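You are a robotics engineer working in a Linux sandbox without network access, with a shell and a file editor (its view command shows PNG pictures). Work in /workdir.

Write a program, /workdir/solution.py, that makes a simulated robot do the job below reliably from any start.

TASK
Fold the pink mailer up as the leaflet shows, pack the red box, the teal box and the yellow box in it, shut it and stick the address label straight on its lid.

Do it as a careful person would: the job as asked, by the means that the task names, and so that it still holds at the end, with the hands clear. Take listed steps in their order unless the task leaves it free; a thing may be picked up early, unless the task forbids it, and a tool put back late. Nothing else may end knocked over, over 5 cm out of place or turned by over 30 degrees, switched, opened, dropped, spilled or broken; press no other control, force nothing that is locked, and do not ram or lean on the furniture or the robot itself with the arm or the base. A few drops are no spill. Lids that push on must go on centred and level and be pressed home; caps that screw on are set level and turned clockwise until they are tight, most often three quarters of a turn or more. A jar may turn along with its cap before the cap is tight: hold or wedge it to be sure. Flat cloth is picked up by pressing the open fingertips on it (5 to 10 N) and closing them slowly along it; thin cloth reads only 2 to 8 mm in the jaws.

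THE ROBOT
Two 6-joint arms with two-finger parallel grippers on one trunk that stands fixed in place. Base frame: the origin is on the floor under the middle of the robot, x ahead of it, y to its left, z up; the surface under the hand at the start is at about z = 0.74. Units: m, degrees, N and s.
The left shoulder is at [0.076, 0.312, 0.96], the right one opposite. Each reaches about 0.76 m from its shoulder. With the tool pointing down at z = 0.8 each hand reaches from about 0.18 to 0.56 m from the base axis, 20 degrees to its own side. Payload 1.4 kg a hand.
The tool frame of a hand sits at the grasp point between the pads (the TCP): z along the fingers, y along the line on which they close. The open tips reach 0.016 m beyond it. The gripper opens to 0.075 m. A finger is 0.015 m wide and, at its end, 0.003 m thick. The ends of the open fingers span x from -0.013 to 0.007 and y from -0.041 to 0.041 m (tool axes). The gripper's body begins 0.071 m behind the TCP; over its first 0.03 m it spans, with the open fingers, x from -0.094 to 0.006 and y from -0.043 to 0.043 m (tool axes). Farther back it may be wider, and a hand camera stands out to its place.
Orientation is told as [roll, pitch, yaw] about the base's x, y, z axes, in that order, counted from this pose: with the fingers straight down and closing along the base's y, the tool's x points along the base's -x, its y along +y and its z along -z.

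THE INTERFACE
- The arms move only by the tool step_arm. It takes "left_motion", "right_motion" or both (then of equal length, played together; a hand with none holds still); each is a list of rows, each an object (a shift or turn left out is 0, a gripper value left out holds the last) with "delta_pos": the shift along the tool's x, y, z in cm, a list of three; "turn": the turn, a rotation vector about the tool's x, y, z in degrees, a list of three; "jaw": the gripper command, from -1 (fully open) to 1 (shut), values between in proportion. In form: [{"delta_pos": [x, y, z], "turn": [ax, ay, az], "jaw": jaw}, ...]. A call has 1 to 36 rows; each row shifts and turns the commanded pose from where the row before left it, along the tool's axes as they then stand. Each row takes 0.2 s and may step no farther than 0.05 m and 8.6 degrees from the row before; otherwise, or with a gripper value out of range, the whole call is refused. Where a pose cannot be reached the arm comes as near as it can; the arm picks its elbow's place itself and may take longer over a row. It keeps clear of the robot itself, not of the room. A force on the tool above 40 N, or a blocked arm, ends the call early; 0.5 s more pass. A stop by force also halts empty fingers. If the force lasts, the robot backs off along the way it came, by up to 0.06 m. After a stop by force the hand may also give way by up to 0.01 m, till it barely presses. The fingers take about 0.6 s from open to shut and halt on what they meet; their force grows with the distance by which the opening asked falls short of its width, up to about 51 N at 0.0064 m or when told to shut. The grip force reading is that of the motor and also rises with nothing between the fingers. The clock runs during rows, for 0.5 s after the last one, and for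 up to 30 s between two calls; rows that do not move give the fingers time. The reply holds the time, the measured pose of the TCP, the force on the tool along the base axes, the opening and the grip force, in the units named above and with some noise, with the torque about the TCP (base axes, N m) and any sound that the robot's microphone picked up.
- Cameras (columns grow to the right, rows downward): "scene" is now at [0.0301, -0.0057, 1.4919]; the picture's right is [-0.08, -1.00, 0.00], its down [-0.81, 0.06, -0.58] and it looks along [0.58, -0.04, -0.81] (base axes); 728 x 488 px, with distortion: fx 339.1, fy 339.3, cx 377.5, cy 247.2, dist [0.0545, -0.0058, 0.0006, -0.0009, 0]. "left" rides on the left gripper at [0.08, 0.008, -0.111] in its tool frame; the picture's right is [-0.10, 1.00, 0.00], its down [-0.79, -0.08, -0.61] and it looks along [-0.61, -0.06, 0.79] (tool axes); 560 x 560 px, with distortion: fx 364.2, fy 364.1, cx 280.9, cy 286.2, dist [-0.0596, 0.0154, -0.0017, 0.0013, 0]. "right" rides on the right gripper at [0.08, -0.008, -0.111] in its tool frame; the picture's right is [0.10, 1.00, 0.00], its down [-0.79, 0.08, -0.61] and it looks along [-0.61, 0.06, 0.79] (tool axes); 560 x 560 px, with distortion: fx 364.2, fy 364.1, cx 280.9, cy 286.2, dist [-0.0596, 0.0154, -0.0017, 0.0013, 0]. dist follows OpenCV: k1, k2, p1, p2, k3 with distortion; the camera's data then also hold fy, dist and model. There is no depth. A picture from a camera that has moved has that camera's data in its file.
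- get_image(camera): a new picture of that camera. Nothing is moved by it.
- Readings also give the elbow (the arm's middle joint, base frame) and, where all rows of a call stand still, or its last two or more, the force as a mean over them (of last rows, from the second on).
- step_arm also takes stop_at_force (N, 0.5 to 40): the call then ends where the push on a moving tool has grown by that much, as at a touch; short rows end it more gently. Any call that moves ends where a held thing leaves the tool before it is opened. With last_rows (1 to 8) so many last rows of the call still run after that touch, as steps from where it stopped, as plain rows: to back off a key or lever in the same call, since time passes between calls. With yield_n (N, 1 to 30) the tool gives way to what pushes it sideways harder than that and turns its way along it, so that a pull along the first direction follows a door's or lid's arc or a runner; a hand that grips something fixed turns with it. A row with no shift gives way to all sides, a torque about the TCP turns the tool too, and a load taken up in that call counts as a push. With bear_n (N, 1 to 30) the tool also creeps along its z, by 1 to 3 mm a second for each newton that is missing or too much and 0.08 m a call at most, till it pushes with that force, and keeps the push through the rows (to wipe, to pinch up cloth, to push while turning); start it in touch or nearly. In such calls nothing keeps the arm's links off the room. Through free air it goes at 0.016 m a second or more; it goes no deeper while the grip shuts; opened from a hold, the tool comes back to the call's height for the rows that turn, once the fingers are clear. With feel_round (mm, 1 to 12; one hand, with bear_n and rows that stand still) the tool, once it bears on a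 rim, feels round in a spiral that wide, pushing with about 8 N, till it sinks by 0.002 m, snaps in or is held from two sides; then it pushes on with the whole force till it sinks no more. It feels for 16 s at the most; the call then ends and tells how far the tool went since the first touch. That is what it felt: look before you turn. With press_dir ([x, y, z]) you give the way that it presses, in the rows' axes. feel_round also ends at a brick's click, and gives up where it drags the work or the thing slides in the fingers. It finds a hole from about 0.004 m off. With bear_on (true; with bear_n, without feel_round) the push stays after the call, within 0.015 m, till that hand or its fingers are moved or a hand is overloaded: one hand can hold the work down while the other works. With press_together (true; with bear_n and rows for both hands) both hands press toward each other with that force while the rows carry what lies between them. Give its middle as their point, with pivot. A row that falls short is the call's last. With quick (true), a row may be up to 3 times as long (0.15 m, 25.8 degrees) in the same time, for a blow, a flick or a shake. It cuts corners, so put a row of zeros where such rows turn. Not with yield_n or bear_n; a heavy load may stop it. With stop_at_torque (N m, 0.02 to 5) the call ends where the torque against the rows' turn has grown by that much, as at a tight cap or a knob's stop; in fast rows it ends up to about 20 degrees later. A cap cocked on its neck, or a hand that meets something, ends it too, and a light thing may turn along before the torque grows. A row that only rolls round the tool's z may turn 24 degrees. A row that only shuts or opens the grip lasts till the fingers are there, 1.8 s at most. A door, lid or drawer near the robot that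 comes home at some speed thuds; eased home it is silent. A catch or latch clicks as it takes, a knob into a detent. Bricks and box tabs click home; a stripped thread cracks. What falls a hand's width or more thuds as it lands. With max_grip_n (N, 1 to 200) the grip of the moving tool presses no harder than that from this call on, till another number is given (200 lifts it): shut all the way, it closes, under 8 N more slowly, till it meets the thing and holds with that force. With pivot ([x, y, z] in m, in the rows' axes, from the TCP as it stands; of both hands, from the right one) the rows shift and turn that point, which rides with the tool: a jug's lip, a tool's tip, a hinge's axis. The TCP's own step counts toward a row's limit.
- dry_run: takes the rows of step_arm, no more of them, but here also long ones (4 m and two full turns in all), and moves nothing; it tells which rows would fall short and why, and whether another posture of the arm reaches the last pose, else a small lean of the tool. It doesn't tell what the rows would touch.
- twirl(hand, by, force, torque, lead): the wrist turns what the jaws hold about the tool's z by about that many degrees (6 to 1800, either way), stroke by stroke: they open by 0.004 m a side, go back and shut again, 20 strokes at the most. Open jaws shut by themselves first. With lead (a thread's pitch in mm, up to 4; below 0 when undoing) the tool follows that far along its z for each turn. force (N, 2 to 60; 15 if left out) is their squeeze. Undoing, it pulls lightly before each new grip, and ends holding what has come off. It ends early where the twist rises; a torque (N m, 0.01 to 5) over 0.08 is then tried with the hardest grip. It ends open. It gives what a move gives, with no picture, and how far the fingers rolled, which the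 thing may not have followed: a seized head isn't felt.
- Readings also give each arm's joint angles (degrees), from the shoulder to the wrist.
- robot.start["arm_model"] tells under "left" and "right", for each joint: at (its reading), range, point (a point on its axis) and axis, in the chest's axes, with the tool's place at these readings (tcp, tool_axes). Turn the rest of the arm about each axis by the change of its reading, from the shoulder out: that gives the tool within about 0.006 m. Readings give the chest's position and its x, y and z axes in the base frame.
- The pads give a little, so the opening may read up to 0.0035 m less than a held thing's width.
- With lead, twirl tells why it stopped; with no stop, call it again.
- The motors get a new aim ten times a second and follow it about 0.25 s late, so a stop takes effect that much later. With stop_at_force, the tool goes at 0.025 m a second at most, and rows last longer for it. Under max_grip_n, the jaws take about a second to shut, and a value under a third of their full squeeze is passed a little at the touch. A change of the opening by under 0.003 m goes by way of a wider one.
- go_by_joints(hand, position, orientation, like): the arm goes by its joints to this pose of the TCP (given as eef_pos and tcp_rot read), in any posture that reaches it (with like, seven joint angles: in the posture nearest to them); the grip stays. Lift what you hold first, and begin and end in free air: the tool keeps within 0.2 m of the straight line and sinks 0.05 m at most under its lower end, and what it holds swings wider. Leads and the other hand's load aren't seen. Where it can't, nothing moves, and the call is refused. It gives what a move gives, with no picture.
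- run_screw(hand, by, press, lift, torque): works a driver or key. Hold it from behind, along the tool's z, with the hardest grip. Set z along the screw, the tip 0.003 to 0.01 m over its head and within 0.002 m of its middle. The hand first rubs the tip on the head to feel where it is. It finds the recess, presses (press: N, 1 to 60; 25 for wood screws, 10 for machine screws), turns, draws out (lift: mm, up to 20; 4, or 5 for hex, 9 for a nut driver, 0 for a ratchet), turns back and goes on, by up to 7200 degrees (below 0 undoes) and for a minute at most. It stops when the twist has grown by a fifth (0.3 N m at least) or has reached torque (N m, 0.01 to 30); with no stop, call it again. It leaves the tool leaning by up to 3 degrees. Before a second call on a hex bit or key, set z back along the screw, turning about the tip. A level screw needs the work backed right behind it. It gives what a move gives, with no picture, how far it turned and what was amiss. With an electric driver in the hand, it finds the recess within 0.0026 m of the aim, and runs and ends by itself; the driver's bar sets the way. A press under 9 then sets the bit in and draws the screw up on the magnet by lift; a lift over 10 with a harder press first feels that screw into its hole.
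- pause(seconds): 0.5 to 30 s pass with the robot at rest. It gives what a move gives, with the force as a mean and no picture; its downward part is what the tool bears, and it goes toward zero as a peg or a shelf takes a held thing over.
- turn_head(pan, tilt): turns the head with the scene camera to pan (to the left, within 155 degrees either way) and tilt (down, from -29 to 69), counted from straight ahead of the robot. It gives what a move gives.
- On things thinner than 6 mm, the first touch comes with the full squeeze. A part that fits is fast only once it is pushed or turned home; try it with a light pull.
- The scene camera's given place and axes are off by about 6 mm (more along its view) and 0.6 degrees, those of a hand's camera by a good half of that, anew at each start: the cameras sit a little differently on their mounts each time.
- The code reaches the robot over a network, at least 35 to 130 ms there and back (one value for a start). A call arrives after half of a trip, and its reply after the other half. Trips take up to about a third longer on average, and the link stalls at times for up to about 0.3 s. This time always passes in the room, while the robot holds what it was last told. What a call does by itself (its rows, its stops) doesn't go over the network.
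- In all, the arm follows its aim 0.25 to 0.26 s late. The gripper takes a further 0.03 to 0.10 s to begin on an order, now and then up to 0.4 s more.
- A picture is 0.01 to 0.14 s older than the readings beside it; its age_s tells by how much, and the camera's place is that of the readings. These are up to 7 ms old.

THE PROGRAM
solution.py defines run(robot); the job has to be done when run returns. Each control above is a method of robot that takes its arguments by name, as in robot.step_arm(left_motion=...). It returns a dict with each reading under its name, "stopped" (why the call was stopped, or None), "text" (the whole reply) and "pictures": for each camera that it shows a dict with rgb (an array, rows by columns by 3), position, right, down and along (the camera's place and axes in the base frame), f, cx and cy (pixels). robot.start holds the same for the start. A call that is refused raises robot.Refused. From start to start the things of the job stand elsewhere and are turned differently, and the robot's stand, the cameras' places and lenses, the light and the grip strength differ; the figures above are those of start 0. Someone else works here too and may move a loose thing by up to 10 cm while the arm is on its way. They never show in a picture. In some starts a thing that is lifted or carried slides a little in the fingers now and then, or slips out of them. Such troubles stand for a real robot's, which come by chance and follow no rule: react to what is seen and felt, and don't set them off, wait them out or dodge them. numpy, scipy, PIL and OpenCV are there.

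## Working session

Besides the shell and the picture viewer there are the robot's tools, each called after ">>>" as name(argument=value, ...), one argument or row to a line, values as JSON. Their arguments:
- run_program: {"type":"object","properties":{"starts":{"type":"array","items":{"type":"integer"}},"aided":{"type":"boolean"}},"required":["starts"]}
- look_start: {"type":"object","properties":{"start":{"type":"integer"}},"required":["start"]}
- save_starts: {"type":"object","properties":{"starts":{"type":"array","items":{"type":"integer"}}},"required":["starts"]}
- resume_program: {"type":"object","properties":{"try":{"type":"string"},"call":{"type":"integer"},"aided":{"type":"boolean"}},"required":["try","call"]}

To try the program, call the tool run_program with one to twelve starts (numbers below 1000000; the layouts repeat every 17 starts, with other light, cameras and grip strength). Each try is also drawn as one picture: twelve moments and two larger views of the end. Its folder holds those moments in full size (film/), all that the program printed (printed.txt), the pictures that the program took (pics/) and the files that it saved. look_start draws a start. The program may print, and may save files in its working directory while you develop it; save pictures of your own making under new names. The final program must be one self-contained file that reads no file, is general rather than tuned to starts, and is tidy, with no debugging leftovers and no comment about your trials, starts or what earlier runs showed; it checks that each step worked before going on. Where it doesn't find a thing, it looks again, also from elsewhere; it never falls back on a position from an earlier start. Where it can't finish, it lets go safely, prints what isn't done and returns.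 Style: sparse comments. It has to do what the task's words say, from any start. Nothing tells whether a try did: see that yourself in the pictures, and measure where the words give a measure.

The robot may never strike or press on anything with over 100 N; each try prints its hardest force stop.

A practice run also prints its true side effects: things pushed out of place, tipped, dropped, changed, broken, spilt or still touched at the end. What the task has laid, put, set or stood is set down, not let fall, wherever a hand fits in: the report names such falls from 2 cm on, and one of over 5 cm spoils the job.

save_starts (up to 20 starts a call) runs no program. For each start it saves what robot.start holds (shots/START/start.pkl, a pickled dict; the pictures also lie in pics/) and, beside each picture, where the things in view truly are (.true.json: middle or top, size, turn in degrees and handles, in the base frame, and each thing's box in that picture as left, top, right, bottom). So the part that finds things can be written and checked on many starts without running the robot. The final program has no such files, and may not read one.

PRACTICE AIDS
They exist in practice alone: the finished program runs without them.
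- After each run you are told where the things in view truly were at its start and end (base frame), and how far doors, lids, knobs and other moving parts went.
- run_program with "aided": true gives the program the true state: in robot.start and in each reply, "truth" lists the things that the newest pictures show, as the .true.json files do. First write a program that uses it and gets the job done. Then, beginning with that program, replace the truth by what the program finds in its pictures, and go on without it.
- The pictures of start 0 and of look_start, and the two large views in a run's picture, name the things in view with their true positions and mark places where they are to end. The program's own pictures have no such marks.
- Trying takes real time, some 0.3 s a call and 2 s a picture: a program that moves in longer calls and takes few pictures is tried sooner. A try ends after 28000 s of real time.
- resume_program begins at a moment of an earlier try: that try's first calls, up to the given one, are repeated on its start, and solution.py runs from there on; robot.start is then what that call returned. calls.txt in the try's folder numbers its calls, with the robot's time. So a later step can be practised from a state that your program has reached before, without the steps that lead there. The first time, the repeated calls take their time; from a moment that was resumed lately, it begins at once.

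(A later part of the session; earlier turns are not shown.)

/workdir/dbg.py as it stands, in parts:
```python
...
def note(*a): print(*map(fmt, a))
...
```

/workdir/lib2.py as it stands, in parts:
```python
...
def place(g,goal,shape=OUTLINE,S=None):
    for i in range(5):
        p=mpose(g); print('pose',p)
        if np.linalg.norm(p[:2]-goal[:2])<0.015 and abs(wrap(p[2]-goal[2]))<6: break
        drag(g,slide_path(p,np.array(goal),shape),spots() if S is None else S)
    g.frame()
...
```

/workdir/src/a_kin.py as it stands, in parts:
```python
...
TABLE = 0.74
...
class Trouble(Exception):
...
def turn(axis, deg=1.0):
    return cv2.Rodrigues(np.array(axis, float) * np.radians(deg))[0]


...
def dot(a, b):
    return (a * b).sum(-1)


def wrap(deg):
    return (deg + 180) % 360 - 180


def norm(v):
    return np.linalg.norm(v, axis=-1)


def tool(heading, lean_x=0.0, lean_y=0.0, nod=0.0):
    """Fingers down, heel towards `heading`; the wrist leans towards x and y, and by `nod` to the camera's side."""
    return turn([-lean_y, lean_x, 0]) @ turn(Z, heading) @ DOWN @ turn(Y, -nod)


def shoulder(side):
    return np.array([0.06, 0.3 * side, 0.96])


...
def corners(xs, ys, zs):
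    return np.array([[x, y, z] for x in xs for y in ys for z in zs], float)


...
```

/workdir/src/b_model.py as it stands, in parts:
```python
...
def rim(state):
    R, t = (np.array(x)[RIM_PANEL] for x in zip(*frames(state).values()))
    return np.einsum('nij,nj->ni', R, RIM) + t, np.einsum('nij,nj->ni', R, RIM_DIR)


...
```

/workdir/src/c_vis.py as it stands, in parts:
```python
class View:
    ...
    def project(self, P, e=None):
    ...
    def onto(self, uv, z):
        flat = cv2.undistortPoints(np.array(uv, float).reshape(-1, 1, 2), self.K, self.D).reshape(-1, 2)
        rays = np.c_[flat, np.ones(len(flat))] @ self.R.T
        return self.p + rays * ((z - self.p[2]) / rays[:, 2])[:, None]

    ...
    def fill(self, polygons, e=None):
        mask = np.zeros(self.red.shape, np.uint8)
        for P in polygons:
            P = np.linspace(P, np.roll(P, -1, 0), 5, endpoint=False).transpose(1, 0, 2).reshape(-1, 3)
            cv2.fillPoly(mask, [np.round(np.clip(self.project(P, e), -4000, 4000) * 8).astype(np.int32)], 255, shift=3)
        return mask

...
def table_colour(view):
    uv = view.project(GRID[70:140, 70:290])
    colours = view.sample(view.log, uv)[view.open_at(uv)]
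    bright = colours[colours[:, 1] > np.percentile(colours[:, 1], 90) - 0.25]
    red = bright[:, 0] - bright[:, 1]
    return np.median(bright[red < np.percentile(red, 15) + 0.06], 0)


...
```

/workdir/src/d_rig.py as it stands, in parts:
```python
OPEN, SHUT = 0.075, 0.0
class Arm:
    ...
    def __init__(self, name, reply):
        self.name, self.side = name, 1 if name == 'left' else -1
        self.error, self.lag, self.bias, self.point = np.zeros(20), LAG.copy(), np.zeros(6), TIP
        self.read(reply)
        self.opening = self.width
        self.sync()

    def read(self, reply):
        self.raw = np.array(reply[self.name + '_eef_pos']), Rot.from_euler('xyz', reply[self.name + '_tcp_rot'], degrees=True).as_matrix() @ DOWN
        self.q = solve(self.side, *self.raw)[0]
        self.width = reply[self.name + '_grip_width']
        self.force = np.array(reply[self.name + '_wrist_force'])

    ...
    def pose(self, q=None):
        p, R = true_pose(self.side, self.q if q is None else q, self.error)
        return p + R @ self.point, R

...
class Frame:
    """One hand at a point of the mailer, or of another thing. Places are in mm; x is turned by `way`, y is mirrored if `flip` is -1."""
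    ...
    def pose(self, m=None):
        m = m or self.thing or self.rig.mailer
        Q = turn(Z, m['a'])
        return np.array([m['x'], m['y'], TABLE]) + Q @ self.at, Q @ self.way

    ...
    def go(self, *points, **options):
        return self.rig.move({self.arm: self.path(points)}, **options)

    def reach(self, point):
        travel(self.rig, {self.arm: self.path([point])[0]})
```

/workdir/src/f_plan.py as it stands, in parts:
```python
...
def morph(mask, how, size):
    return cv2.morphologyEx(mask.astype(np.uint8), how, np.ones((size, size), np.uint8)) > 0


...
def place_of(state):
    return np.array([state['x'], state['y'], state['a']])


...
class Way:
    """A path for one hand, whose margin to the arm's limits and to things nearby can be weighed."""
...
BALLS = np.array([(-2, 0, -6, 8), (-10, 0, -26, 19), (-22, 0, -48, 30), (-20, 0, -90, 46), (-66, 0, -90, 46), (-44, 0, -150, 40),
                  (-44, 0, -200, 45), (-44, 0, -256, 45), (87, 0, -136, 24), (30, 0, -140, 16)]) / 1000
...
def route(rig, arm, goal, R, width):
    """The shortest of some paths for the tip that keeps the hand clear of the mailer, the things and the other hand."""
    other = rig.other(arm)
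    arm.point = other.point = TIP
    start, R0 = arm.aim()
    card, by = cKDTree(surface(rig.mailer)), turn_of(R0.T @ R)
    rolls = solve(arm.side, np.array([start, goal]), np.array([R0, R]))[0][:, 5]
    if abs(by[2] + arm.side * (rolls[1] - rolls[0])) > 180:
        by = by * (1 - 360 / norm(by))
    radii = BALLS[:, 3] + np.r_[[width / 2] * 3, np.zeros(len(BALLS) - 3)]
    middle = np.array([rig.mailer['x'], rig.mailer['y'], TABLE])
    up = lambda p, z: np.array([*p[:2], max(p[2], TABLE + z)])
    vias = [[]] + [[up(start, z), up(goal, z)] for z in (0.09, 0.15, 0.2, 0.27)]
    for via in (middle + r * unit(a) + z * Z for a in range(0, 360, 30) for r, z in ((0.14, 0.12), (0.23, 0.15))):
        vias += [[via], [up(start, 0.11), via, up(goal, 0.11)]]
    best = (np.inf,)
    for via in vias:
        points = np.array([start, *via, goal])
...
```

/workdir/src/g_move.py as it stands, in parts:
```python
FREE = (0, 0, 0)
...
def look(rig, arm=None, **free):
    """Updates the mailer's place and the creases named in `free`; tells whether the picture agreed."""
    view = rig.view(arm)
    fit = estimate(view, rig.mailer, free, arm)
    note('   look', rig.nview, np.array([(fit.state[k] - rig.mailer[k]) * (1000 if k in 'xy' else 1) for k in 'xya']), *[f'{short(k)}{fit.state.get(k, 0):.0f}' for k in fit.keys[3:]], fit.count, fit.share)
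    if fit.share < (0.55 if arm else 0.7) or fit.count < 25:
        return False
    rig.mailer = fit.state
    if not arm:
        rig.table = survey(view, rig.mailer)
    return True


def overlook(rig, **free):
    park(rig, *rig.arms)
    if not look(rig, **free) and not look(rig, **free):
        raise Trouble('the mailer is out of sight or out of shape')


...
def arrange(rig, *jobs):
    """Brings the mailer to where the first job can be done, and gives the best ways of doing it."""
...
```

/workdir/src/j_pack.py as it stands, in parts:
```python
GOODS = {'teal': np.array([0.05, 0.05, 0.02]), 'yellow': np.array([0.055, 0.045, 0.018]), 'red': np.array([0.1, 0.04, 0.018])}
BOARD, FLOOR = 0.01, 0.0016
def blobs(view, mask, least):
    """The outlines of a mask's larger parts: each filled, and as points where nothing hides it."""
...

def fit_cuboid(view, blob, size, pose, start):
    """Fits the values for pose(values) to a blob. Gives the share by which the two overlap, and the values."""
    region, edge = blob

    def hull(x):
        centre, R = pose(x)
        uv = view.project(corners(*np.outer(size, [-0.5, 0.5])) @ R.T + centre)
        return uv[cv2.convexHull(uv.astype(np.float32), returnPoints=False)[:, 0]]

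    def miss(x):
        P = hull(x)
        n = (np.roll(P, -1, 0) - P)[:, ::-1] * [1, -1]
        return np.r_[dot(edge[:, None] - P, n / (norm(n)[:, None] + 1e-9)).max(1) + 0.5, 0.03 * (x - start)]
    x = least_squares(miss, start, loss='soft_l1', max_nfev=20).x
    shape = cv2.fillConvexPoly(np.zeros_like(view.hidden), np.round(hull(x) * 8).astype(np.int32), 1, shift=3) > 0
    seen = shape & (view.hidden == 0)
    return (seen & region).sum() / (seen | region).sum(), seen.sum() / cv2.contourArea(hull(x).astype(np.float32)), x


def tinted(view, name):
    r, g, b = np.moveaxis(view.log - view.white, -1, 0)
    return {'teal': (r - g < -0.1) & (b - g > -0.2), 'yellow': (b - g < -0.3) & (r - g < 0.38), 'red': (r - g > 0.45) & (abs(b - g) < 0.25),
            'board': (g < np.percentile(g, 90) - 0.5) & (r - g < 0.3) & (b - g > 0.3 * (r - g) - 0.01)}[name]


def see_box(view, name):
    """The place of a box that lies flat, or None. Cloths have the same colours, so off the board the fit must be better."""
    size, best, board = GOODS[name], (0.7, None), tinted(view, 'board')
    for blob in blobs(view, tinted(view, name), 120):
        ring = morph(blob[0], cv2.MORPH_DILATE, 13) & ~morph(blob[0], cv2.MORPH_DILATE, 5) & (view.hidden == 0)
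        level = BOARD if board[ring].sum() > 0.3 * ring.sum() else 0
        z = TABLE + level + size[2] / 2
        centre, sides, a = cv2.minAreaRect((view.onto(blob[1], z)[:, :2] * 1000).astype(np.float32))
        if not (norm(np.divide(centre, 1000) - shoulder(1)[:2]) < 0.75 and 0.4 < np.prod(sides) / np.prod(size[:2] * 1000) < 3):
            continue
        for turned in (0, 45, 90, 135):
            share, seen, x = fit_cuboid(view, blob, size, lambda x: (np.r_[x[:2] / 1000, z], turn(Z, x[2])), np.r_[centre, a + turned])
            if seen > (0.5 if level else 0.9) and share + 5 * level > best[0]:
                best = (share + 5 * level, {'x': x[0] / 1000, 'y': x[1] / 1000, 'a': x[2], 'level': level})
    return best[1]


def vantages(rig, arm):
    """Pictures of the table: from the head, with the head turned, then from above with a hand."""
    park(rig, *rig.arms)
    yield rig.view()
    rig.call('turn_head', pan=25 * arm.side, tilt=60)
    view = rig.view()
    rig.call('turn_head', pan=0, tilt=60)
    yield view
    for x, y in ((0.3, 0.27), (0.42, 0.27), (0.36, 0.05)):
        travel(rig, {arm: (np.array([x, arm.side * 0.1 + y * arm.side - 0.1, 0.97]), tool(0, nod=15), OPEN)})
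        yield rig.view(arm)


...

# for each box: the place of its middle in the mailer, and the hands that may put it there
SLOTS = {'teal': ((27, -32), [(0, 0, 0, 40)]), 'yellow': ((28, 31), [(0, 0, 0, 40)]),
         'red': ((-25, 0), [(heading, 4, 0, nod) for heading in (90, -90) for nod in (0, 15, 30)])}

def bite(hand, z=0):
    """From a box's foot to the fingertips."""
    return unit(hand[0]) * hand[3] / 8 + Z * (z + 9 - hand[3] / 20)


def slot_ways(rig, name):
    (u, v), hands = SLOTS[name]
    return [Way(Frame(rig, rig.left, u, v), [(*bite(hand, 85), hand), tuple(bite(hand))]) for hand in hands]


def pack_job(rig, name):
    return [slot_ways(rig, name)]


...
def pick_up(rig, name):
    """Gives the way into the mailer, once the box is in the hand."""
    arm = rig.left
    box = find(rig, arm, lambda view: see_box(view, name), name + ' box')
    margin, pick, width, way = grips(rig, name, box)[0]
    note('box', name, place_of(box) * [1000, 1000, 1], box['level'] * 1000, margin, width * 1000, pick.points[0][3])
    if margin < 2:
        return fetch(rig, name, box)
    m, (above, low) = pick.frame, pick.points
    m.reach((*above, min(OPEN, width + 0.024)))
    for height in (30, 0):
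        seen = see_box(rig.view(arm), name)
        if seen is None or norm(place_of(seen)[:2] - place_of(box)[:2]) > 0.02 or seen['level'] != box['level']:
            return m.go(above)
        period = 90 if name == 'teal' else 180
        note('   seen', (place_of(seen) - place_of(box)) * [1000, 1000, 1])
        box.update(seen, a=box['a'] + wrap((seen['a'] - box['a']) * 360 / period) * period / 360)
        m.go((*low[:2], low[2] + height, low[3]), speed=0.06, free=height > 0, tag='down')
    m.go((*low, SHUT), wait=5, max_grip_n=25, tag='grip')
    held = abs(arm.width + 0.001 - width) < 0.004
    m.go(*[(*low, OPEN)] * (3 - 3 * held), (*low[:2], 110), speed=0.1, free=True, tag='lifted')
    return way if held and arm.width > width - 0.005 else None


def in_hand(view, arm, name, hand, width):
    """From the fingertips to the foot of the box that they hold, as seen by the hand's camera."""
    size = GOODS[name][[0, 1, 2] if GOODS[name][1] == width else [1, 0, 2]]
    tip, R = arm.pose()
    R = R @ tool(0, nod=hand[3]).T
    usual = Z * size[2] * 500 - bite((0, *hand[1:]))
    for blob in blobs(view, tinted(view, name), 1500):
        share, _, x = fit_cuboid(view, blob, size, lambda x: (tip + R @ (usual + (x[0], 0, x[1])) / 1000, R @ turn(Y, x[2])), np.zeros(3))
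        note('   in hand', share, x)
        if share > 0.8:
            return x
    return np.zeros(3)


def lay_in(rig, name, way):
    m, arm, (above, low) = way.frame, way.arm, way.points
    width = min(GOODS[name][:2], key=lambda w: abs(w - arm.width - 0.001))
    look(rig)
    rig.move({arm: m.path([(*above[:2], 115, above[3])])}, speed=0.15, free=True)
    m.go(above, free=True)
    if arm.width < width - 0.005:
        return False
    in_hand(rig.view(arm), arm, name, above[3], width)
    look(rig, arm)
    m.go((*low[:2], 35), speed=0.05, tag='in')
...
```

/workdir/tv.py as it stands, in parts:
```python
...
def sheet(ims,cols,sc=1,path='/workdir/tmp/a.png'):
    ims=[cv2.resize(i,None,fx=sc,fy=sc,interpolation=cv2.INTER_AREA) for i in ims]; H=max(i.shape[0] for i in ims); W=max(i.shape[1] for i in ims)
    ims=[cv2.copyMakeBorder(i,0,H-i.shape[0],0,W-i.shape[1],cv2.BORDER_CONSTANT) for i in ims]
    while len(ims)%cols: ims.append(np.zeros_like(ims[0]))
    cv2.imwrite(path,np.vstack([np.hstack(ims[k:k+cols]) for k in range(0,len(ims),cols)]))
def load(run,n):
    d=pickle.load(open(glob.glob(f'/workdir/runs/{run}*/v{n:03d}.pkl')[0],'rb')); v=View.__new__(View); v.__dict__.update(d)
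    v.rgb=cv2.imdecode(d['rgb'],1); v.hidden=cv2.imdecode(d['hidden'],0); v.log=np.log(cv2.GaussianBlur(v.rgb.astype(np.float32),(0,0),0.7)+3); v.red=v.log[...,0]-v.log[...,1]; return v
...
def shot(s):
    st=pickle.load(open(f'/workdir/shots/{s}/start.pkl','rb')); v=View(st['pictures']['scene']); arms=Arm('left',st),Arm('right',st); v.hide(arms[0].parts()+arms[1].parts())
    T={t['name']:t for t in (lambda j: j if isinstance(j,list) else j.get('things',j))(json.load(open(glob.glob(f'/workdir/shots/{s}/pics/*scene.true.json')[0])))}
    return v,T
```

View /workdir/tmp/a.png

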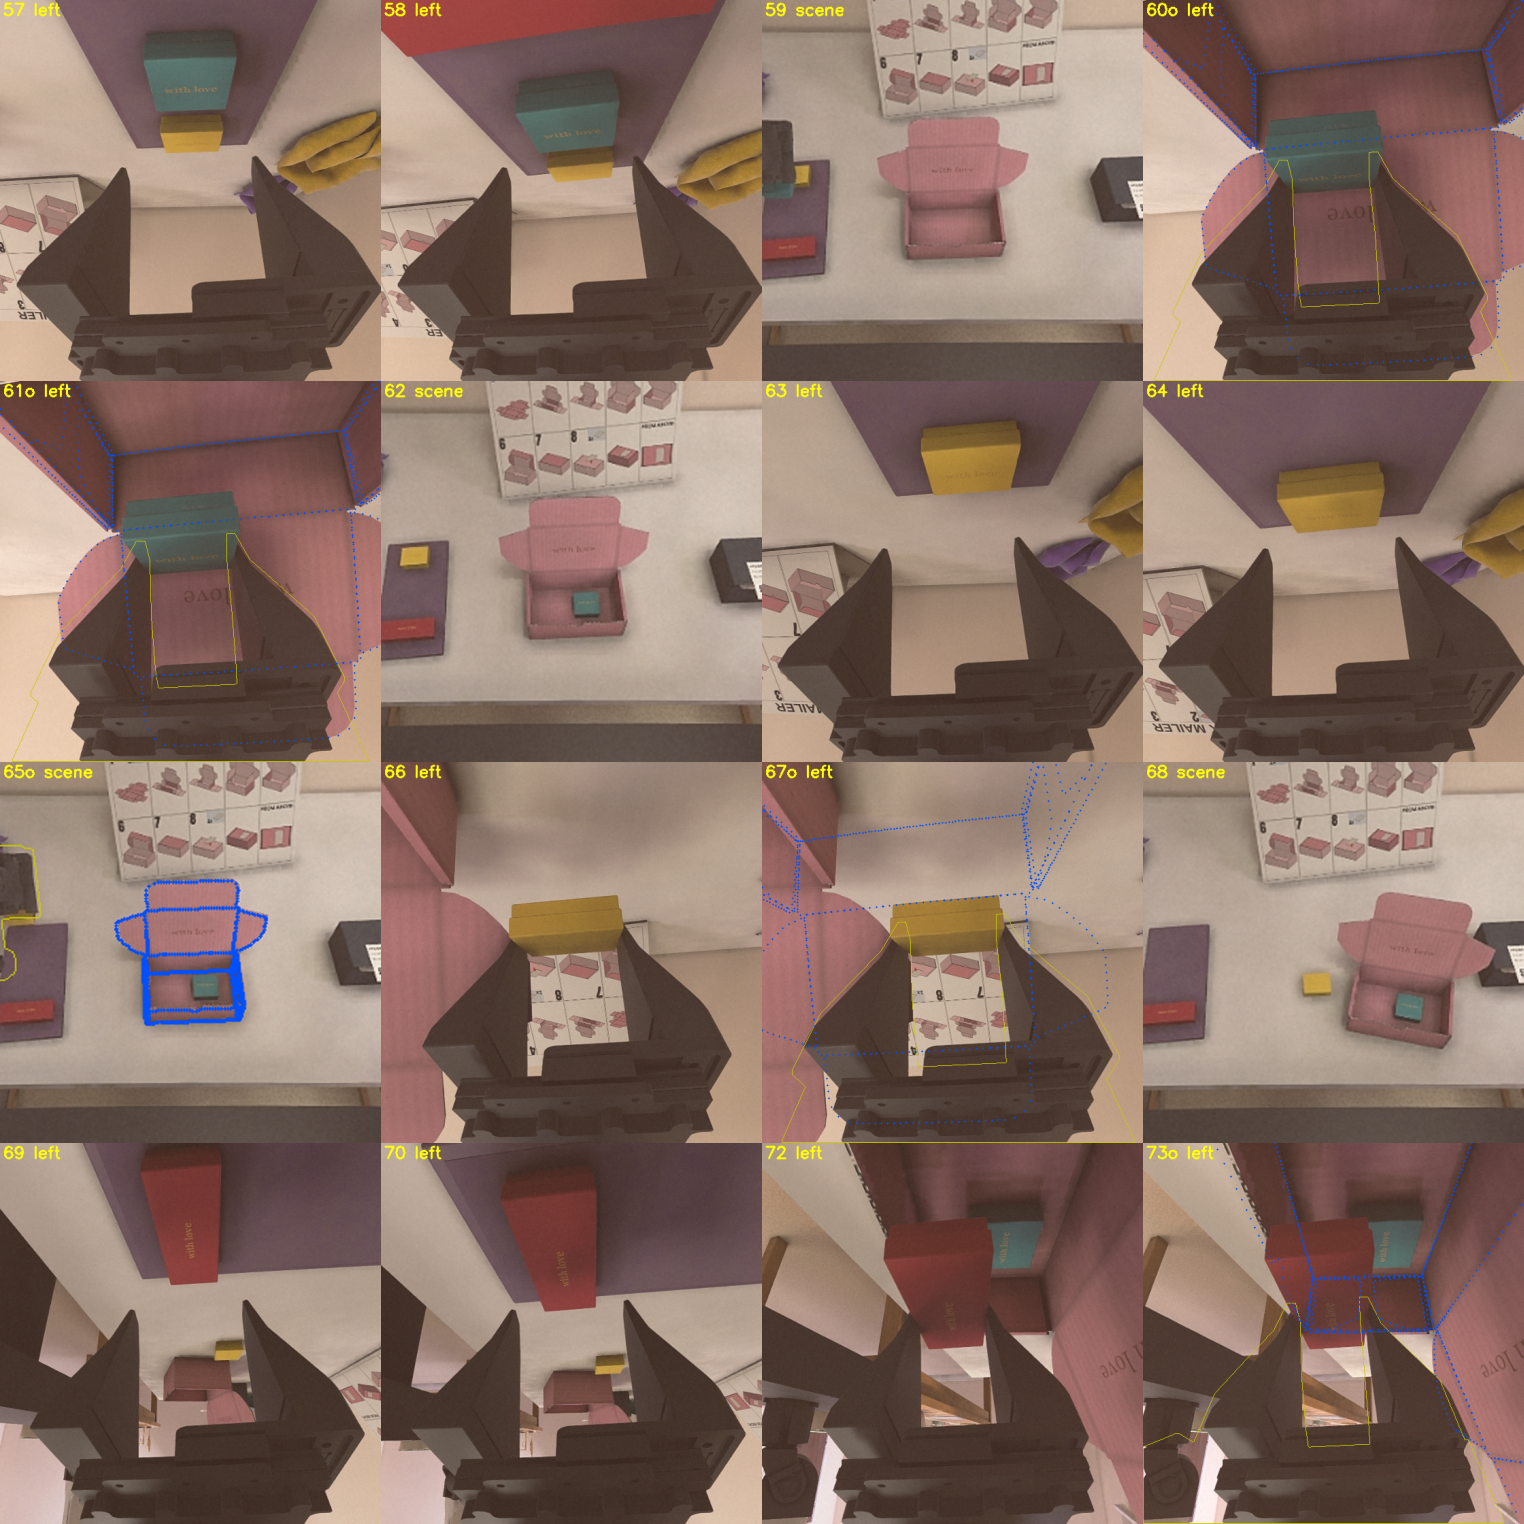

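```bash
cd /workdir && python3 - <<'P'
s=open('src/j_pack.py').read()
a=s.index("def see_box"); b=s.index("def vantages")
s=s[:a]+'''def see_box(view, name, deep=0):
    """The place of a box that lies flat, or None. Cloths have the same colours, so off the board the fit must be better."""
    size, best, board = GOODS[name], (0.7, None), tinted(view, 'board')
    for blob in blobs(view, tinted(view, name), 120):
        ring = morph(blob[0], cv2.MORPH_DILATE, 13) & ~morph(blob[0], cv2.MORPH_DILATE, 5) & (view.hidden == 0)
        level = BOARD if board[ring].sum() > 0.3 * ring.sum() else 0
        z = TABLE + level + size[2] / 2
        centre = view.onto(np.argwhere(blob[0]).mean(0)[::-1], z)[0]
        area = blob[0].sum() * (norm(centre - view.p) / view.K[0, 0]) ** 2 / size[0] / size[1]
        if norm(centre - shoulder(1)) > 0.78 or not 0.3 < area < 2.5:
            continue
        for a in range(0, 180, 30):
            share, seen, x = fit_cuboid(view, blob, size, lambda x: (centre + x[:3] * [1, 1, deep] / 1000, turn(Z, x[3])), np.r_[0, 0, 0, a])
            if seen > (0.5 if level else 0.9) and share + 5 * level > best[0]:
                best = (share + 5 * level, dict(zip('xya', (*centre[:2] + x[:2] / 1000, x[3])), level=level, off=x[2] * deep))
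    return best[1]


'''+s[b:]
s=s.replace("'teal': ((27, -32), [(0, 0, 0, 40)]), 'yellow': ((28, 31), [(0, 0, 0, 40)])","'teal': ((51, -37), [(0, 0, 7, 40)]), 'yellow': ((51, 28), [(0, 0, 0, 40)])")
s=s.replace("'red': ((-25, 0)","'red': ((-4, 0)").replace("the place of its middle in the mailer","the place of the middle of its back face in the mailer")
s=s.replace("return [Way(Frame(rig, rig.left, u, v), [(*bite(hand, 85), hand), tuple(bite(hand))]) for hand in hands]","return [Way(Frame(rig, rig.left, u, v), [(*bite(hand, 85) - 24 * X, hand), tuple(bite(hand) - 24 * X)]) for hand in hands]")
a=s.index("    m, (above, low) = pick.frame, pick.points")
s=s[:a]+'''    m, (above, low) = pick.frame, pick.points
    m.reach((*above, min(OPEN, width + 0.024)))
    m.go((*low[:2], low[2] + 30), speed=0.08, free=True)
    seen = see_box(rig.view(arm), name, deep=1)
    if seen is None or norm(place_of(seen)[:2] - place_of(box)[:2]) > 0.012:
        return m.go(above)
    period = 90 if name == 'teal' else 180
    note('   seen', (place_of(seen) - place_of(box)) * [1000, 1000, 1], seen['off'], seen['level'])
    box.update(x=seen['x'], y=seen['y'], a=box['a'] + wrap((seen['a'] - box['a']) * 360 / period) * period / 720)
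    low = (*low[:2], low[2] + np.clip(seen['off'] + (seen['level'] - box['level']) * 1000, -3, 3), low[3])
    m.go((*low[:2], low[2] + 20, low[3]), low, speed=0.06, tag='down')
    m.go((*low, SHUT), wait=3, tag='grip')
    held = abs(arm.width + 0.001 - width) < 0.004
    m.go(*[(*low, OPEN)] * (3 - 3 * held), (*low[:2], 75), speed=0.1, free=True, tag='lifted')
    return way if held and arm.width > width - 0.005 else None


def in_hand(view, arm, name, nod, size):
    """The middle of a held box, in mm from the fingertips along the tool's axes, and the nod at which it is level."""
    tip, R = arm.pose()
    usual = tool(0, nod=nod).T @ (Z * size[2] * 500 - bite((0, 0, 0, nod)))
    for blob in blobs(view, tinted(view, name), 1500):
        share, _, x = fit_cuboid(view, blob, size, lambda x: (tip + R @ (usual + (x[0], 0, x[1])) / 1000, R @ tool(0, nod=nod + x[2]).T), np.zeros(3))
        note('   in hand', share, x)
        if share > 0.8:
            return usual + (x[0], 0, x[1]), nod + x[2]
    return usual, nod


def lay_in(rig, name, way):
    """Sets the held box down in its place. Tells whether it is still in the hand when it gets there."""
    m, arm, above = way.frame, way.arm, way.points[0]
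    size = min((GOODS[name], GOODS[name][[1, 0, 2]]), key=lambda size: abs(size[1] - arm.width - 0.001))
    hand, width, arm.load = above[3], size[1], size[0] / 2
    depth = size[hand[0] // 90 % 2] * 1000
    look(rig)
    for attempt in range(4):
        m.reach(above)
        if arm.width < width - 0.005:
            return False
        if unmoved(rig, arm):
            break
    middle, nod = in_hand(rig.view(arm), arm, name, hand[3], size)
    hand = (*hand[:3], np.clip(nod, hand[3] - (8 if hand[0] == 0 else 30), 46))
    R = tool(*hand)
    height = -(corners(*np.outer(size, [-500, 500])) @ (R @ tool(0, nod=nod).T).T)[:, 2].min()
    x, y, z = np.array([-depth / 2, 0, FLOOR * 1000 + height]) - R @ middle
    m.go((x, y, z + 75, hand), (x, y, z + 26), speed=0.06, tag='in')
    m.go((x, y, z), (x, y, z, None, None, (0, 0, -2)), speed=0.04, tag='laid')
    m.go((x, y, z, None, width + 0.005, FREE), wait=3, tag='open')
    m.go((x, y, 35), (x, y, 100), speed=0.08, free=True, tag='out')
    return True


def packed(rig, name):
    """Whether a scene picture shows the box's colour within the mailer's rim."""
    overlook(rig)
    view = rig.view()
    Q = turn(Z, rig.mailer['a'])
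    inside = view.fill([np.array([[-54, -84, 62], [58, -84, 62], [58, 84, 62], [-54, 84, 62]]) / 1000 @ Q.T + place_of(rig.mailer) * [1, 1, 0] + TABLE * Z]) > 0
    note('   packed', (morph(tinted(view, name), cv2.MORPH_OPEN, 3) & inside).sum())
    return (morph(tinted(view, name), cv2.MORPH_OPEN, 3) & inside).sum() > 150


def pack(rig, name):
    for attempt in range(5):
        arrange(rig, pack_job(rig, name), *[pack_job(rig, other) for other in GOODS])
        way = pick_up(rig, name)
        if way:
            lay_in(rig, name, way)
            rig.left.load = 0
            if packed(rig, name):
                return
    raise Trouble(f'the {name} box could not be packed')
'''
open('src/j_pack.py','w').write(s)
s=open('src/d_rig.py').read()
s=s.replace("        self.opening = self.width\n","        self.opening, self.load = self.width, 0\n")
open('src/d_rig.py','w').write(s)
s=open('src/f_plan.py').read()
s=s.replace("radii = BALLS[:, 3] + np.r_[[width / 2] * 3,","radii = BALLS[:, 3] + np.r_[max(width / 2, arm.load + 0.005), width / 2, width / 2,")
open('src/f_plan.py','w').write(s)
s=open('src/g_move.py').read()
s=s.replace("fit.count < 25:","fit.count < (25 if arm else 80):")
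s=s.replace('''def overlook(''','''def unmoved(rig, arm, **free):
    """A last look, with the hand's camera or else the head's: is the mailer still where the hand is heading?"""
    before = place_of(rig.mailer)
    seen = look(rig, arm, **free) or look(rig, **free)
    off = place_of(rig.mailer) - before
    return seen and norm(off[:2]) < 0.015 and abs(wrap(off[2])) < 8


def overlook(''')
open('src/g_move.py','w').write(s)
P
./mk 066
```

```text
066_start11 {'prepare': 45, 'fix': 82, 'tuck_flap': 99, 'back_wall': 138, 'ears_l': 162, 'ears_r': 178, 'side_r': 214, 'whites': 246, 'teal': 266, 'yellow': 284, 'red': 303}
04:49:18
```

>>> resume_program(
  try="065_start11",
  call=246,
  aided=true,
)

```text
start 11: the program ran to its end; ended at 441 s after 30 calls; force stops 0; side effects: none; picture: runs/067_start11/film.png
truly, at the start (base frame, m): pink mailer middle [0.423, 0.003, 0.741], turned -123.0 degrees; red box middle [0.363, 0.278, 0.759], turned 95.0 degrees; pink mailer inside top [0.426, 0.001, 0.742], turned -123.0 degrees; teal box middle [0.447, 0.285, 0.76], turned 95.0 degrees; yellow box middle [0.532, 0.292, 0.759], turned 95.0 degrees; address label middle [0.436, -0.399, 0.815], turned -88.0 degrees; pink mailer right front ear middle [0.289, -0.045, 0.741], turned to -0.0 degrees (shut 90.0, open 0.0); pink mailer right wall top middle [0.337, -0.127, 0.741], turned to 0.0 degrees (shut 90.0, open 0.0); pink mailer right outer wall middle [0.356, -0.099, 0.741], turned to -0.0 degrees (shut 90.0, open 0.0); pink mailer right inner wall middle [0.319, -0.154, 0.741], turned to 0.0 degrees (shut 90.0, open 0.0); pink mailer front wall middle [0.351, 0.051, 0.741], turned to 0.0 degrees (shut 90.0, open 0.0); pink mailer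 right back ear middle [0.432, -0.139, 0.741], turned to 0.0 degrees (shut 90.0, open 0.0); pink mailer back wall middle [0.496, -0.045, 0.741], turned to -0.0 degrees (shut 90.0, open 0.0); pink mailer left front ear middle [0.414, 0.144, 0.741], turned to -0.0 degrees (shut 90.0, open 0.0); pink mailer right lid wing middle [0.51, -0.181, 0.741], turned to 0.0 degrees (shut 90.0, open 0.0); pink mailer left outer wall middle [0.49, 0.105, 0.741], turned to -0.0 degrees (shut 90.0, open 0.0)
truly, at the end (base frame, m): pink mailer middle [0.406, -0.037, 0.741], turned -88.0 degrees; red box middle [0.363, 0.278, 0.759], turned 95.0 degrees; pink mailer inside top [0.41, -0.037, 0.742], turned -88.0 degrees; teal box middle [0.447, 0.285, 0.76], turned 95.0 degrees; yellow box middle [0.532, 0.292, 0.759], turned 95.0 degrees; address label middle [0.436, -0.399, 0.815], turned -88.0 degrees; purple gift board middle [0.447, 0.285, 0.745], turned 95.0 degrees; pink mailer left lid wing middle [0.476, 0.071, 0.858], turned to -1.0 degrees (shut 90.0, open 0.0); pink mailer left wall top middle [0.403, 0.052, 0.803], turned to 89.2 degrees (shut 90.0, open 0.0); pink mailer left outer wall middle [0.403, 0.054, 0.772], turned to 89.5 degrees (shut 90.0, open 0.0); pink mailer left inner wall middle [0.403, 0.049, 0.773], turned to 90.2 degrees (shut 90.0, open 0.0); yellow polishing cloth middle [0.59, 0.477, 0.757], its own corners [[0.492, 0.499, 0.741], [0.532, 0.48, 0.742], [0.667, 0.432, 0.741], [0.653, 0.562, 0.741]], 27% lying open; pink mailer lid middle [0.478, -0.035, 0.856], turned to -8.3 degrees (shut 90.0, open 0.0); pink mailer back wall middle [0.464, -0.035, 0.772], turned to 85.9 degrees (shut 90.0, open 0.0); pink mailer tuck flap middle [0.497, -0.034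, 0.937], turned to -0.9 degrees (shut 90.0, open 0.0); pink mailer front wall middle [0.35, -0.039, 0.772], turned to 89.4 degrees (shut 90.0, open 0.0)
truly, parts that move: pink mailer right front ear turns from 90 (shut) to 0 (open) degrees: -0 at the start, -0 to -0 on the way, -0 at the end; pink mailer right wall top turns from 90 (shut) to 0 (open) degrees: 0 at the start, 0 to 0 on the way, 0 at the end; pink mailer right outer wall turns from 90 (shut) to 0 (open) degrees: -0 at the start, -0 to -0 on the way, -0 at the end; pink mailer right inner wall turns from 90 (shut) to 0 (open) degrees: 0 at the start, 0 to 0 on the way, 0 at the end; pink mailer front wall turns from 90 (shut) to 0 (open) degrees: 0 at the start, 0 to 89.4 on the way, 89.4 at the end; pink mailer right back ear turns from 90 (shut) to 0 (open) degrees: 0 at the start, 0 to 0 on the way, 0 at the end; pink mailer back wall turns from 90 (shut) to 0 (open) degrees: -0 at the start, -0 to 85.9 on the way, 85.9 at the end; pink mailer left front ear turns from 90 (shut) to 0 (open) degrees: -0 at the start, -0 to 89.5 on the way, 89.5 at the end
resumed after whites
   ways (np.int64(0), np.int64(0)) 61.99
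box teal [448.3 286.4 8.1] 10 42.5 50 (0, 0, 0, 40)
   ways (np.int64(0), np.int64(0)) 61.99
box teal [448.2 286.4 8.1] 10 42.48 50 (0, 0, 0, 40)
   ways (np.int64(0), np.int64(0)) 61.99
box teal [448.2 286.3 8.1] 10 42.48 50 (0, 0, 0, 40)
   ways (np.int64(0), np.int64(0)) 61.99
box teal [448.2 286.3 8.2] 10 42.5 50 (0, 0, 0, 40)
   ways (np.int64(0), np.int64(0)) 61.99
box teal [448.2 286.4 8.1] 10 42.48 50 (0, 0, 0, 40)
TROUBLE the teal box could not be packed
```

```bash
cd /workdir && cut -c1-110 runs/067_start11/printed.txt | head -32
```

```text
resumed after whites
   ways (np.int64(0), np.int64(0)) 61.99
box teal [448.3 286.4 8.1] 10 42.5 50 (0, 0, 0, 40)
   ways (np.int64(0), np.int64(0)) 61.99
box teal [448.2 286.4 8.1] 10 42.48 50 (0, 0, 0, 40)
   ways (np.int64(0), np.int64(0)) 61.99
box teal [448.2 286.3 8.1] 10 42.48 50 (0, 0, 0, 40)
   ways (np.int64(0), np.int64(0)) 61.99
box teal [448.2 286.3 8.2] 10 42.5 50 (0, 0, 0, 40)
   ways (np.int64(0), np.int64(0)) 61.99
box teal [448.2 286.4 8.1] 10 42.48 50 (0, 0, 0, 40)
TROUBLE the teal box could not be packed
```

```bash
cd /workdir && cat > t.py <<'P'
exec(open('tv.py').read())
ims=[]
for n,name in ((57,'teal'),(58,'teal'),(63,'yellow'),(64,'yellow'),(69,'red'),(70,'red')):
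    v=load('066',n); t=v.truth[name+' box']
    for deep in (0,1):
        b=see_box(v,name,deep)
        print(n,name,deep,b and (np.round([(b['x']-t['centre'][0])*1000,(b['y']-t['centre'][1])*1000,b['off'],(b['a']-t['yaw']+45)%90-45],1),b['level']))
    im=v.rgb[:,:,::-1].copy()
    for reg,e in blobs(v,tinted(v,name),120):
        for p in e: cv2.circle(im,tuple(p.astype(int).tolist()),1,(0,255,0),-1)
    for p in v.project(corners(*np.outer(t['size'],[-.5,.5]))@turn(Z,t['yaw']).T+t['centre']): cv2.circle(im,tuple(p.astype(int).tolist()),2,(255,0,0),-1)
    ims.append(im[:260,130:450])
sheet(ims,3,1.5)
P
python3 t.py
```

```text
57 teal 0 (array([ 8.1,  0.3,  0. , -1.7]), 0.01)
57 teal 1 (array([13.7,  1.4, -6. ,  0.2]), 0.01)
58 teal 0 (array([13.1,  0.7,  0. , -4.6]), 0.01)
58 teal 1 (array([ 24. ,   2.2, -10.7,  14.3]), 0.01)
63 yellow 0 (array([ 0.5,  0.7, -0. , -0.5]), 0.01)
63 yellow 1 (array([ 4.1,  1.3, -3.7, -0.2]), 0.01)
64 yellow 0 (array([ 1.4,  3.2,  0. , -0.3]), 0.01)
64 yellow 1 (array([ 5.2,  3.6, -2.9, -0.1]), 0.01)
69 red 0 (array([-1.7, -7.6,  0. , -0.1]), 0.01)
69 red 1 (array([ -1.4, -11.3,  -6.4,   0.1]), 0.01)
70 red 0 (array([-1.7, -8.1,  0. ,  0.1]), 0.01)
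70 red 1 (array([ -1.6, -11.7,  -5.5,   0. ]), 0.01)
```

View /workdir/tmp/a.png

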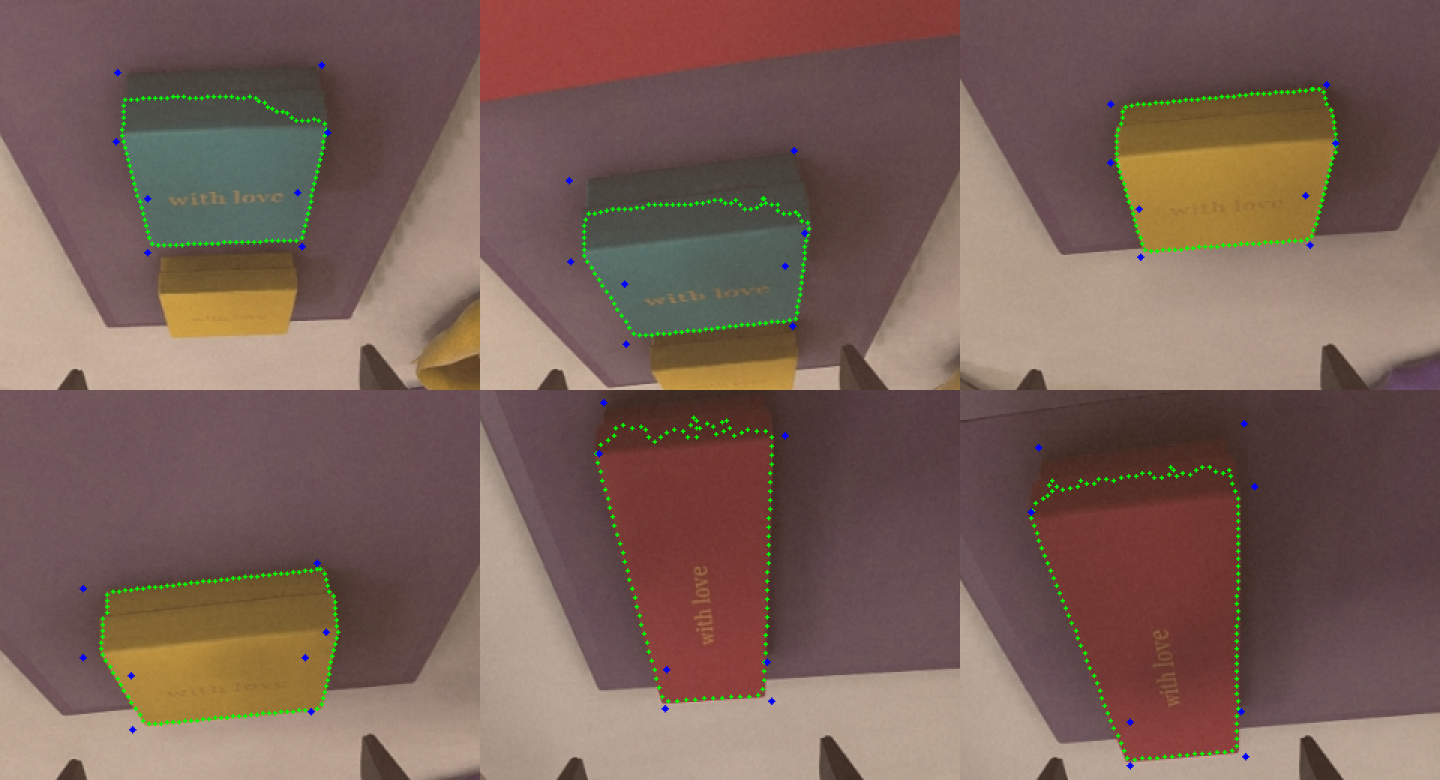

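```bash
cd /workdir && python3 - <<'P'
s=open('src/j_pack.py').read()
a=s.index("def fit_cuboid"); b=s.index("def tinted")
s=s[:a]+'''def outside(points, P):
    n = (np.roll(P, -1, 0) - P)[:, ::-1] * [1, -1]
    return dot(points[:, None] - P, n / (norm(n)[:, None] + 1e-9)).max(1)


def fit_cuboid(view, blob, size, pose, start, firm=0.02):
    """Fits the values for pose(values) to a blob that holds a box's top and any part of its shaded sides.
    Gives how well they agree, how much of the top is in view, and the values."""
    region, edge = blob

    def hulls(x):
        centre, R = pose(x)
        uv = view.project(corners(*np.outer(size, [-0.5, 0.5])) @ R.T + centre)
        return [P[cv2.convexHull(P.astype(np.float32), returnPoints=False)[:, 0]] for P in (uv[1::2], uv)]

    def miss(x):
        top, whole = (outside(edge, P) + 0.7 for P in hulls(x))
        return np.r_[np.minimum(top, 0) + np.maximum(whole, 0) + 0.03 * whole, firm * (x - start)]
    x = least_squares(miss, start, loss='soft_l1', max_nfev=20).x
    top, whole = (cv2.fillConvexPoly(np.zeros_like(view.hidden), np.round(P * 8).astype(np.int32), 1, shift=3) > 0 for P in hulls(x))
    seen = top & (view.hidden == 0)
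    return (seen & region).sum() / (1 + (seen | region & ~whole).sum()), seen.sum() / (1 + cv2.contourArea(hulls(x)[0].astype(np.float32))), x


'''+s[b:]
s=s.replace("def see_box(view, name, deep=0):","def see_box(view, name):")
s=s.replace("lambda x: (centre + x[:3] * [1, 1, deep] / 1000, turn(Z, x[3])), np.r_[0, 0, 0, a])","lambda x: (centre + x * [0.001, 0.001, 0], turn(Z, x[2])), np.r_[0, 0, a])")
s=s.replace("x[3])), level=level, off=x[2] * deep))","x[2])), level=level))").replace("not 0.3 < area < 2.5","not 0.2 < area < 2.5")
a=s.index("    seen = see_box(rig.view(arm), name, deep=1)"); b=s.index("    m.go((*low, SHUT), wait=3, tag='grip')")
s=s[:a]+'''    seen = see_box(rig.view(arm), name) or see_box(rig.view(), name)
    if seen is None or norm(place_of(seen)[:2] - place_of(box)[:2]) > 0.015:
        return m.go(above)
    note('   seen', (place_of(seen) - place_of(box)) * [1000, 1000, 1], seen['level'])
    box.update({k: (box[k] + seen[k]) / 2 for k in 'xy'})
    m.go((*low[:2], low[2] + 20), low, speed=0.06, tag='down')
'''+s[b:]
s=s.replace("R @ tool(0, nod=nod + x[2]).T), np.zeros(3))","R @ tool(0, nod=nod + x[2]).T), np.zeros(3), 0.5)")
a=s.index("    m.go((x, y, z + 75, hand)"); b=s.index("def packed")
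s=s[:a]+'''    clear = -18 if hand[0] == 0 else 0
    m.go((x + clear, y, z + 75, hand), (x + clear, y, z + 26), speed=0.06, tag='in')
    m.go((x + clear, y, z + 3), (x, y, z + 2), (x, y, z, None, None, (0, 0, -2)), speed=0.04, tag='laid')
    if m.tip()[2] > z + 5:
        m.go((x, y, z), wait=5, max_grip_n=3, tag='ease')
    m.go((x, y, z, None, width + 0.005, FREE), wait=3, max_grip_n=200, tag='open')
    m.go((x, y, 35), (x + clear, y, 100), speed=0.08, free=True, tag='out')
    return True


'''+s[b:]
s=s.replace("((51, -37)","((57, -37)").replace("((51, 28)","((57, 28)").replace("'red': ((-4, 0)","'red': ((-3, 0)")
open('src/j_pack.py','w').write(s)
P
cat > t.py <<'P'
exec(open('tv.py').read())
for n,name in ((56,'teal'),(56,'yellow'),(56,'red'),(57,'teal'),(58,'teal'),(63,'yellow'),(64,'yellow'),(69,'red'),(70,'red')):
    v=load('066',n); t=v.truth[name+' box']; b=see_box(v,name)
    print(n,name,b and (np.round([(b['x']-t['centre'][0])*1000,(b['y']-t['centre'][1])*1000,(b['a']-t['yaw']+45)%90-45],1),b['level']))
class A: pass
def note(*a): print(*a)
for n,name,nod,size in ((60,'teal',40,(50,50,20)),(66,'yellow',40,(45,55,18)),(72,'red',30,(100,40,18))):
    v=load('066',n); a=A(); a.pose=lambda: v.hands[0][0]; in_hand(v,a,name,nod,np.array(size)/1000); t=v.truth[name+' box']; tip,R=a.pose()
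    print('true',(np.array(t['centre'])-tip)@R*1000-tool(0,nod=nod).T@(Z*size[2]/2-bite((0,0,0,nod))),t['tilt'])
for s in range(17):
    v,T=shot(s); v.white=table_colour(v); out=[]
    for n in GOODS:
        b=see_box(v,n); t=T.get(n+' box')
        out.append(f"{n} -" if b is None else f"{n} {(b['x']-t['centre'][0])*1000:.0f},{(b['y']-t['centre'][1])*1000:.0f},{(b['a']-t['yaw']+45)%90-45 if n=='teal' else (b['a']-t['yaw']+90)%180-90:.0f} l{b['level']}")
    print(s,' | '.join(out))
P
python3 t.py; ./mk 066 >/dev/null
```

```text
56 teal (array([-1.3, -0.3,  1.1]), 0.01)
56 yellow (array([-1.9,  0.4,  0.2]), 0.01)
56 red (array([-2.8, -1.8,  0.7]), 0.01)
57 teal (array([-3.8,  0.1, -1.1]), 0.01)
58 teal (array([-4.7,  0.7,  0.7]), 0.01)
63 yellow (array([-3. ,  0.5, -0.6]), 0.01)
64 yellow (array([-2.5,  2.8,  0.3]), 0.01)
69 red (array([-2.2,  1.7,  0.3]), 0.01)
70 red (array([-2.5,  2.6,  0.1]), 0.01)
   in hand 0.8989710009354537 [13.0646 -1.4284  1.6765]
true [12.254  -0.132  -8.1595] 5
   in hand 0.9726657645466847 [ 1.993  -0.575   1.3573]
true [ 0.2124 -1.3522 -1.131 ] 1
   in hand 0.1894150417827298 [ 28.0863 -19.4559  28.962 ]
   in hand 0.10195782257596003 [ -1.4608  25.0321 -14.2901]
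true [ 7.4944  0.0142 -2.8788] 4
0 teal 7,-4,-1 l0.01 | yellow 7,-3,-0 l0.01 | red 6,-5,-1 l0.01
1 teal 8,0,0 l0.01 | yellow 9,1,-1 l0.01 | red -
2 teal 6,-3,1 l0.01 | yellow 10,-0,0 l0.01 | red 5,-4,1 l0.01
3 teal - | yellow - | red -
4 teal 2,7,-1 l0.01 | yellow 3,8,1 l0.01 | red 2,8,0 l0.01
5 teal 1,-0,1 l0.01 | yellow 4,-1,0 l0.01 | red -
6 teal 3,1,-0 l0.01 | yellow 4,-0,-3 l0.01 | red 2,1,-0 l0.01
7 teal - | yellow - | red -
8 teal - | yellow - | red -
9 teal -1,6,2 l0.01 | yellow -1,7,1 l0.01 | red -2,6,0 l0.01
10 teal -1,-15,0 l0.01 | yellow 2,-12,1 l0.01 | red -
11 teal 4,3,-0 l0.01 | yellow 4,4,-3 l0.01 | red 3,2,0 l0.01
12 teal 2,2,-2 l0.01 | yellow 3,3,1 l0.01 | red -
13 teal 6,4,-1 l0.01 | yellow 7,4,-1 l0.01 | red 8,5,-1 l0.01
14 teal -5,11,1 l0.01 | yellow -4,13,-0 l0.01 | red -3,10,1 l0.01
15 teal - | yellow - | red -
16 teal - | yellow - | red -
```

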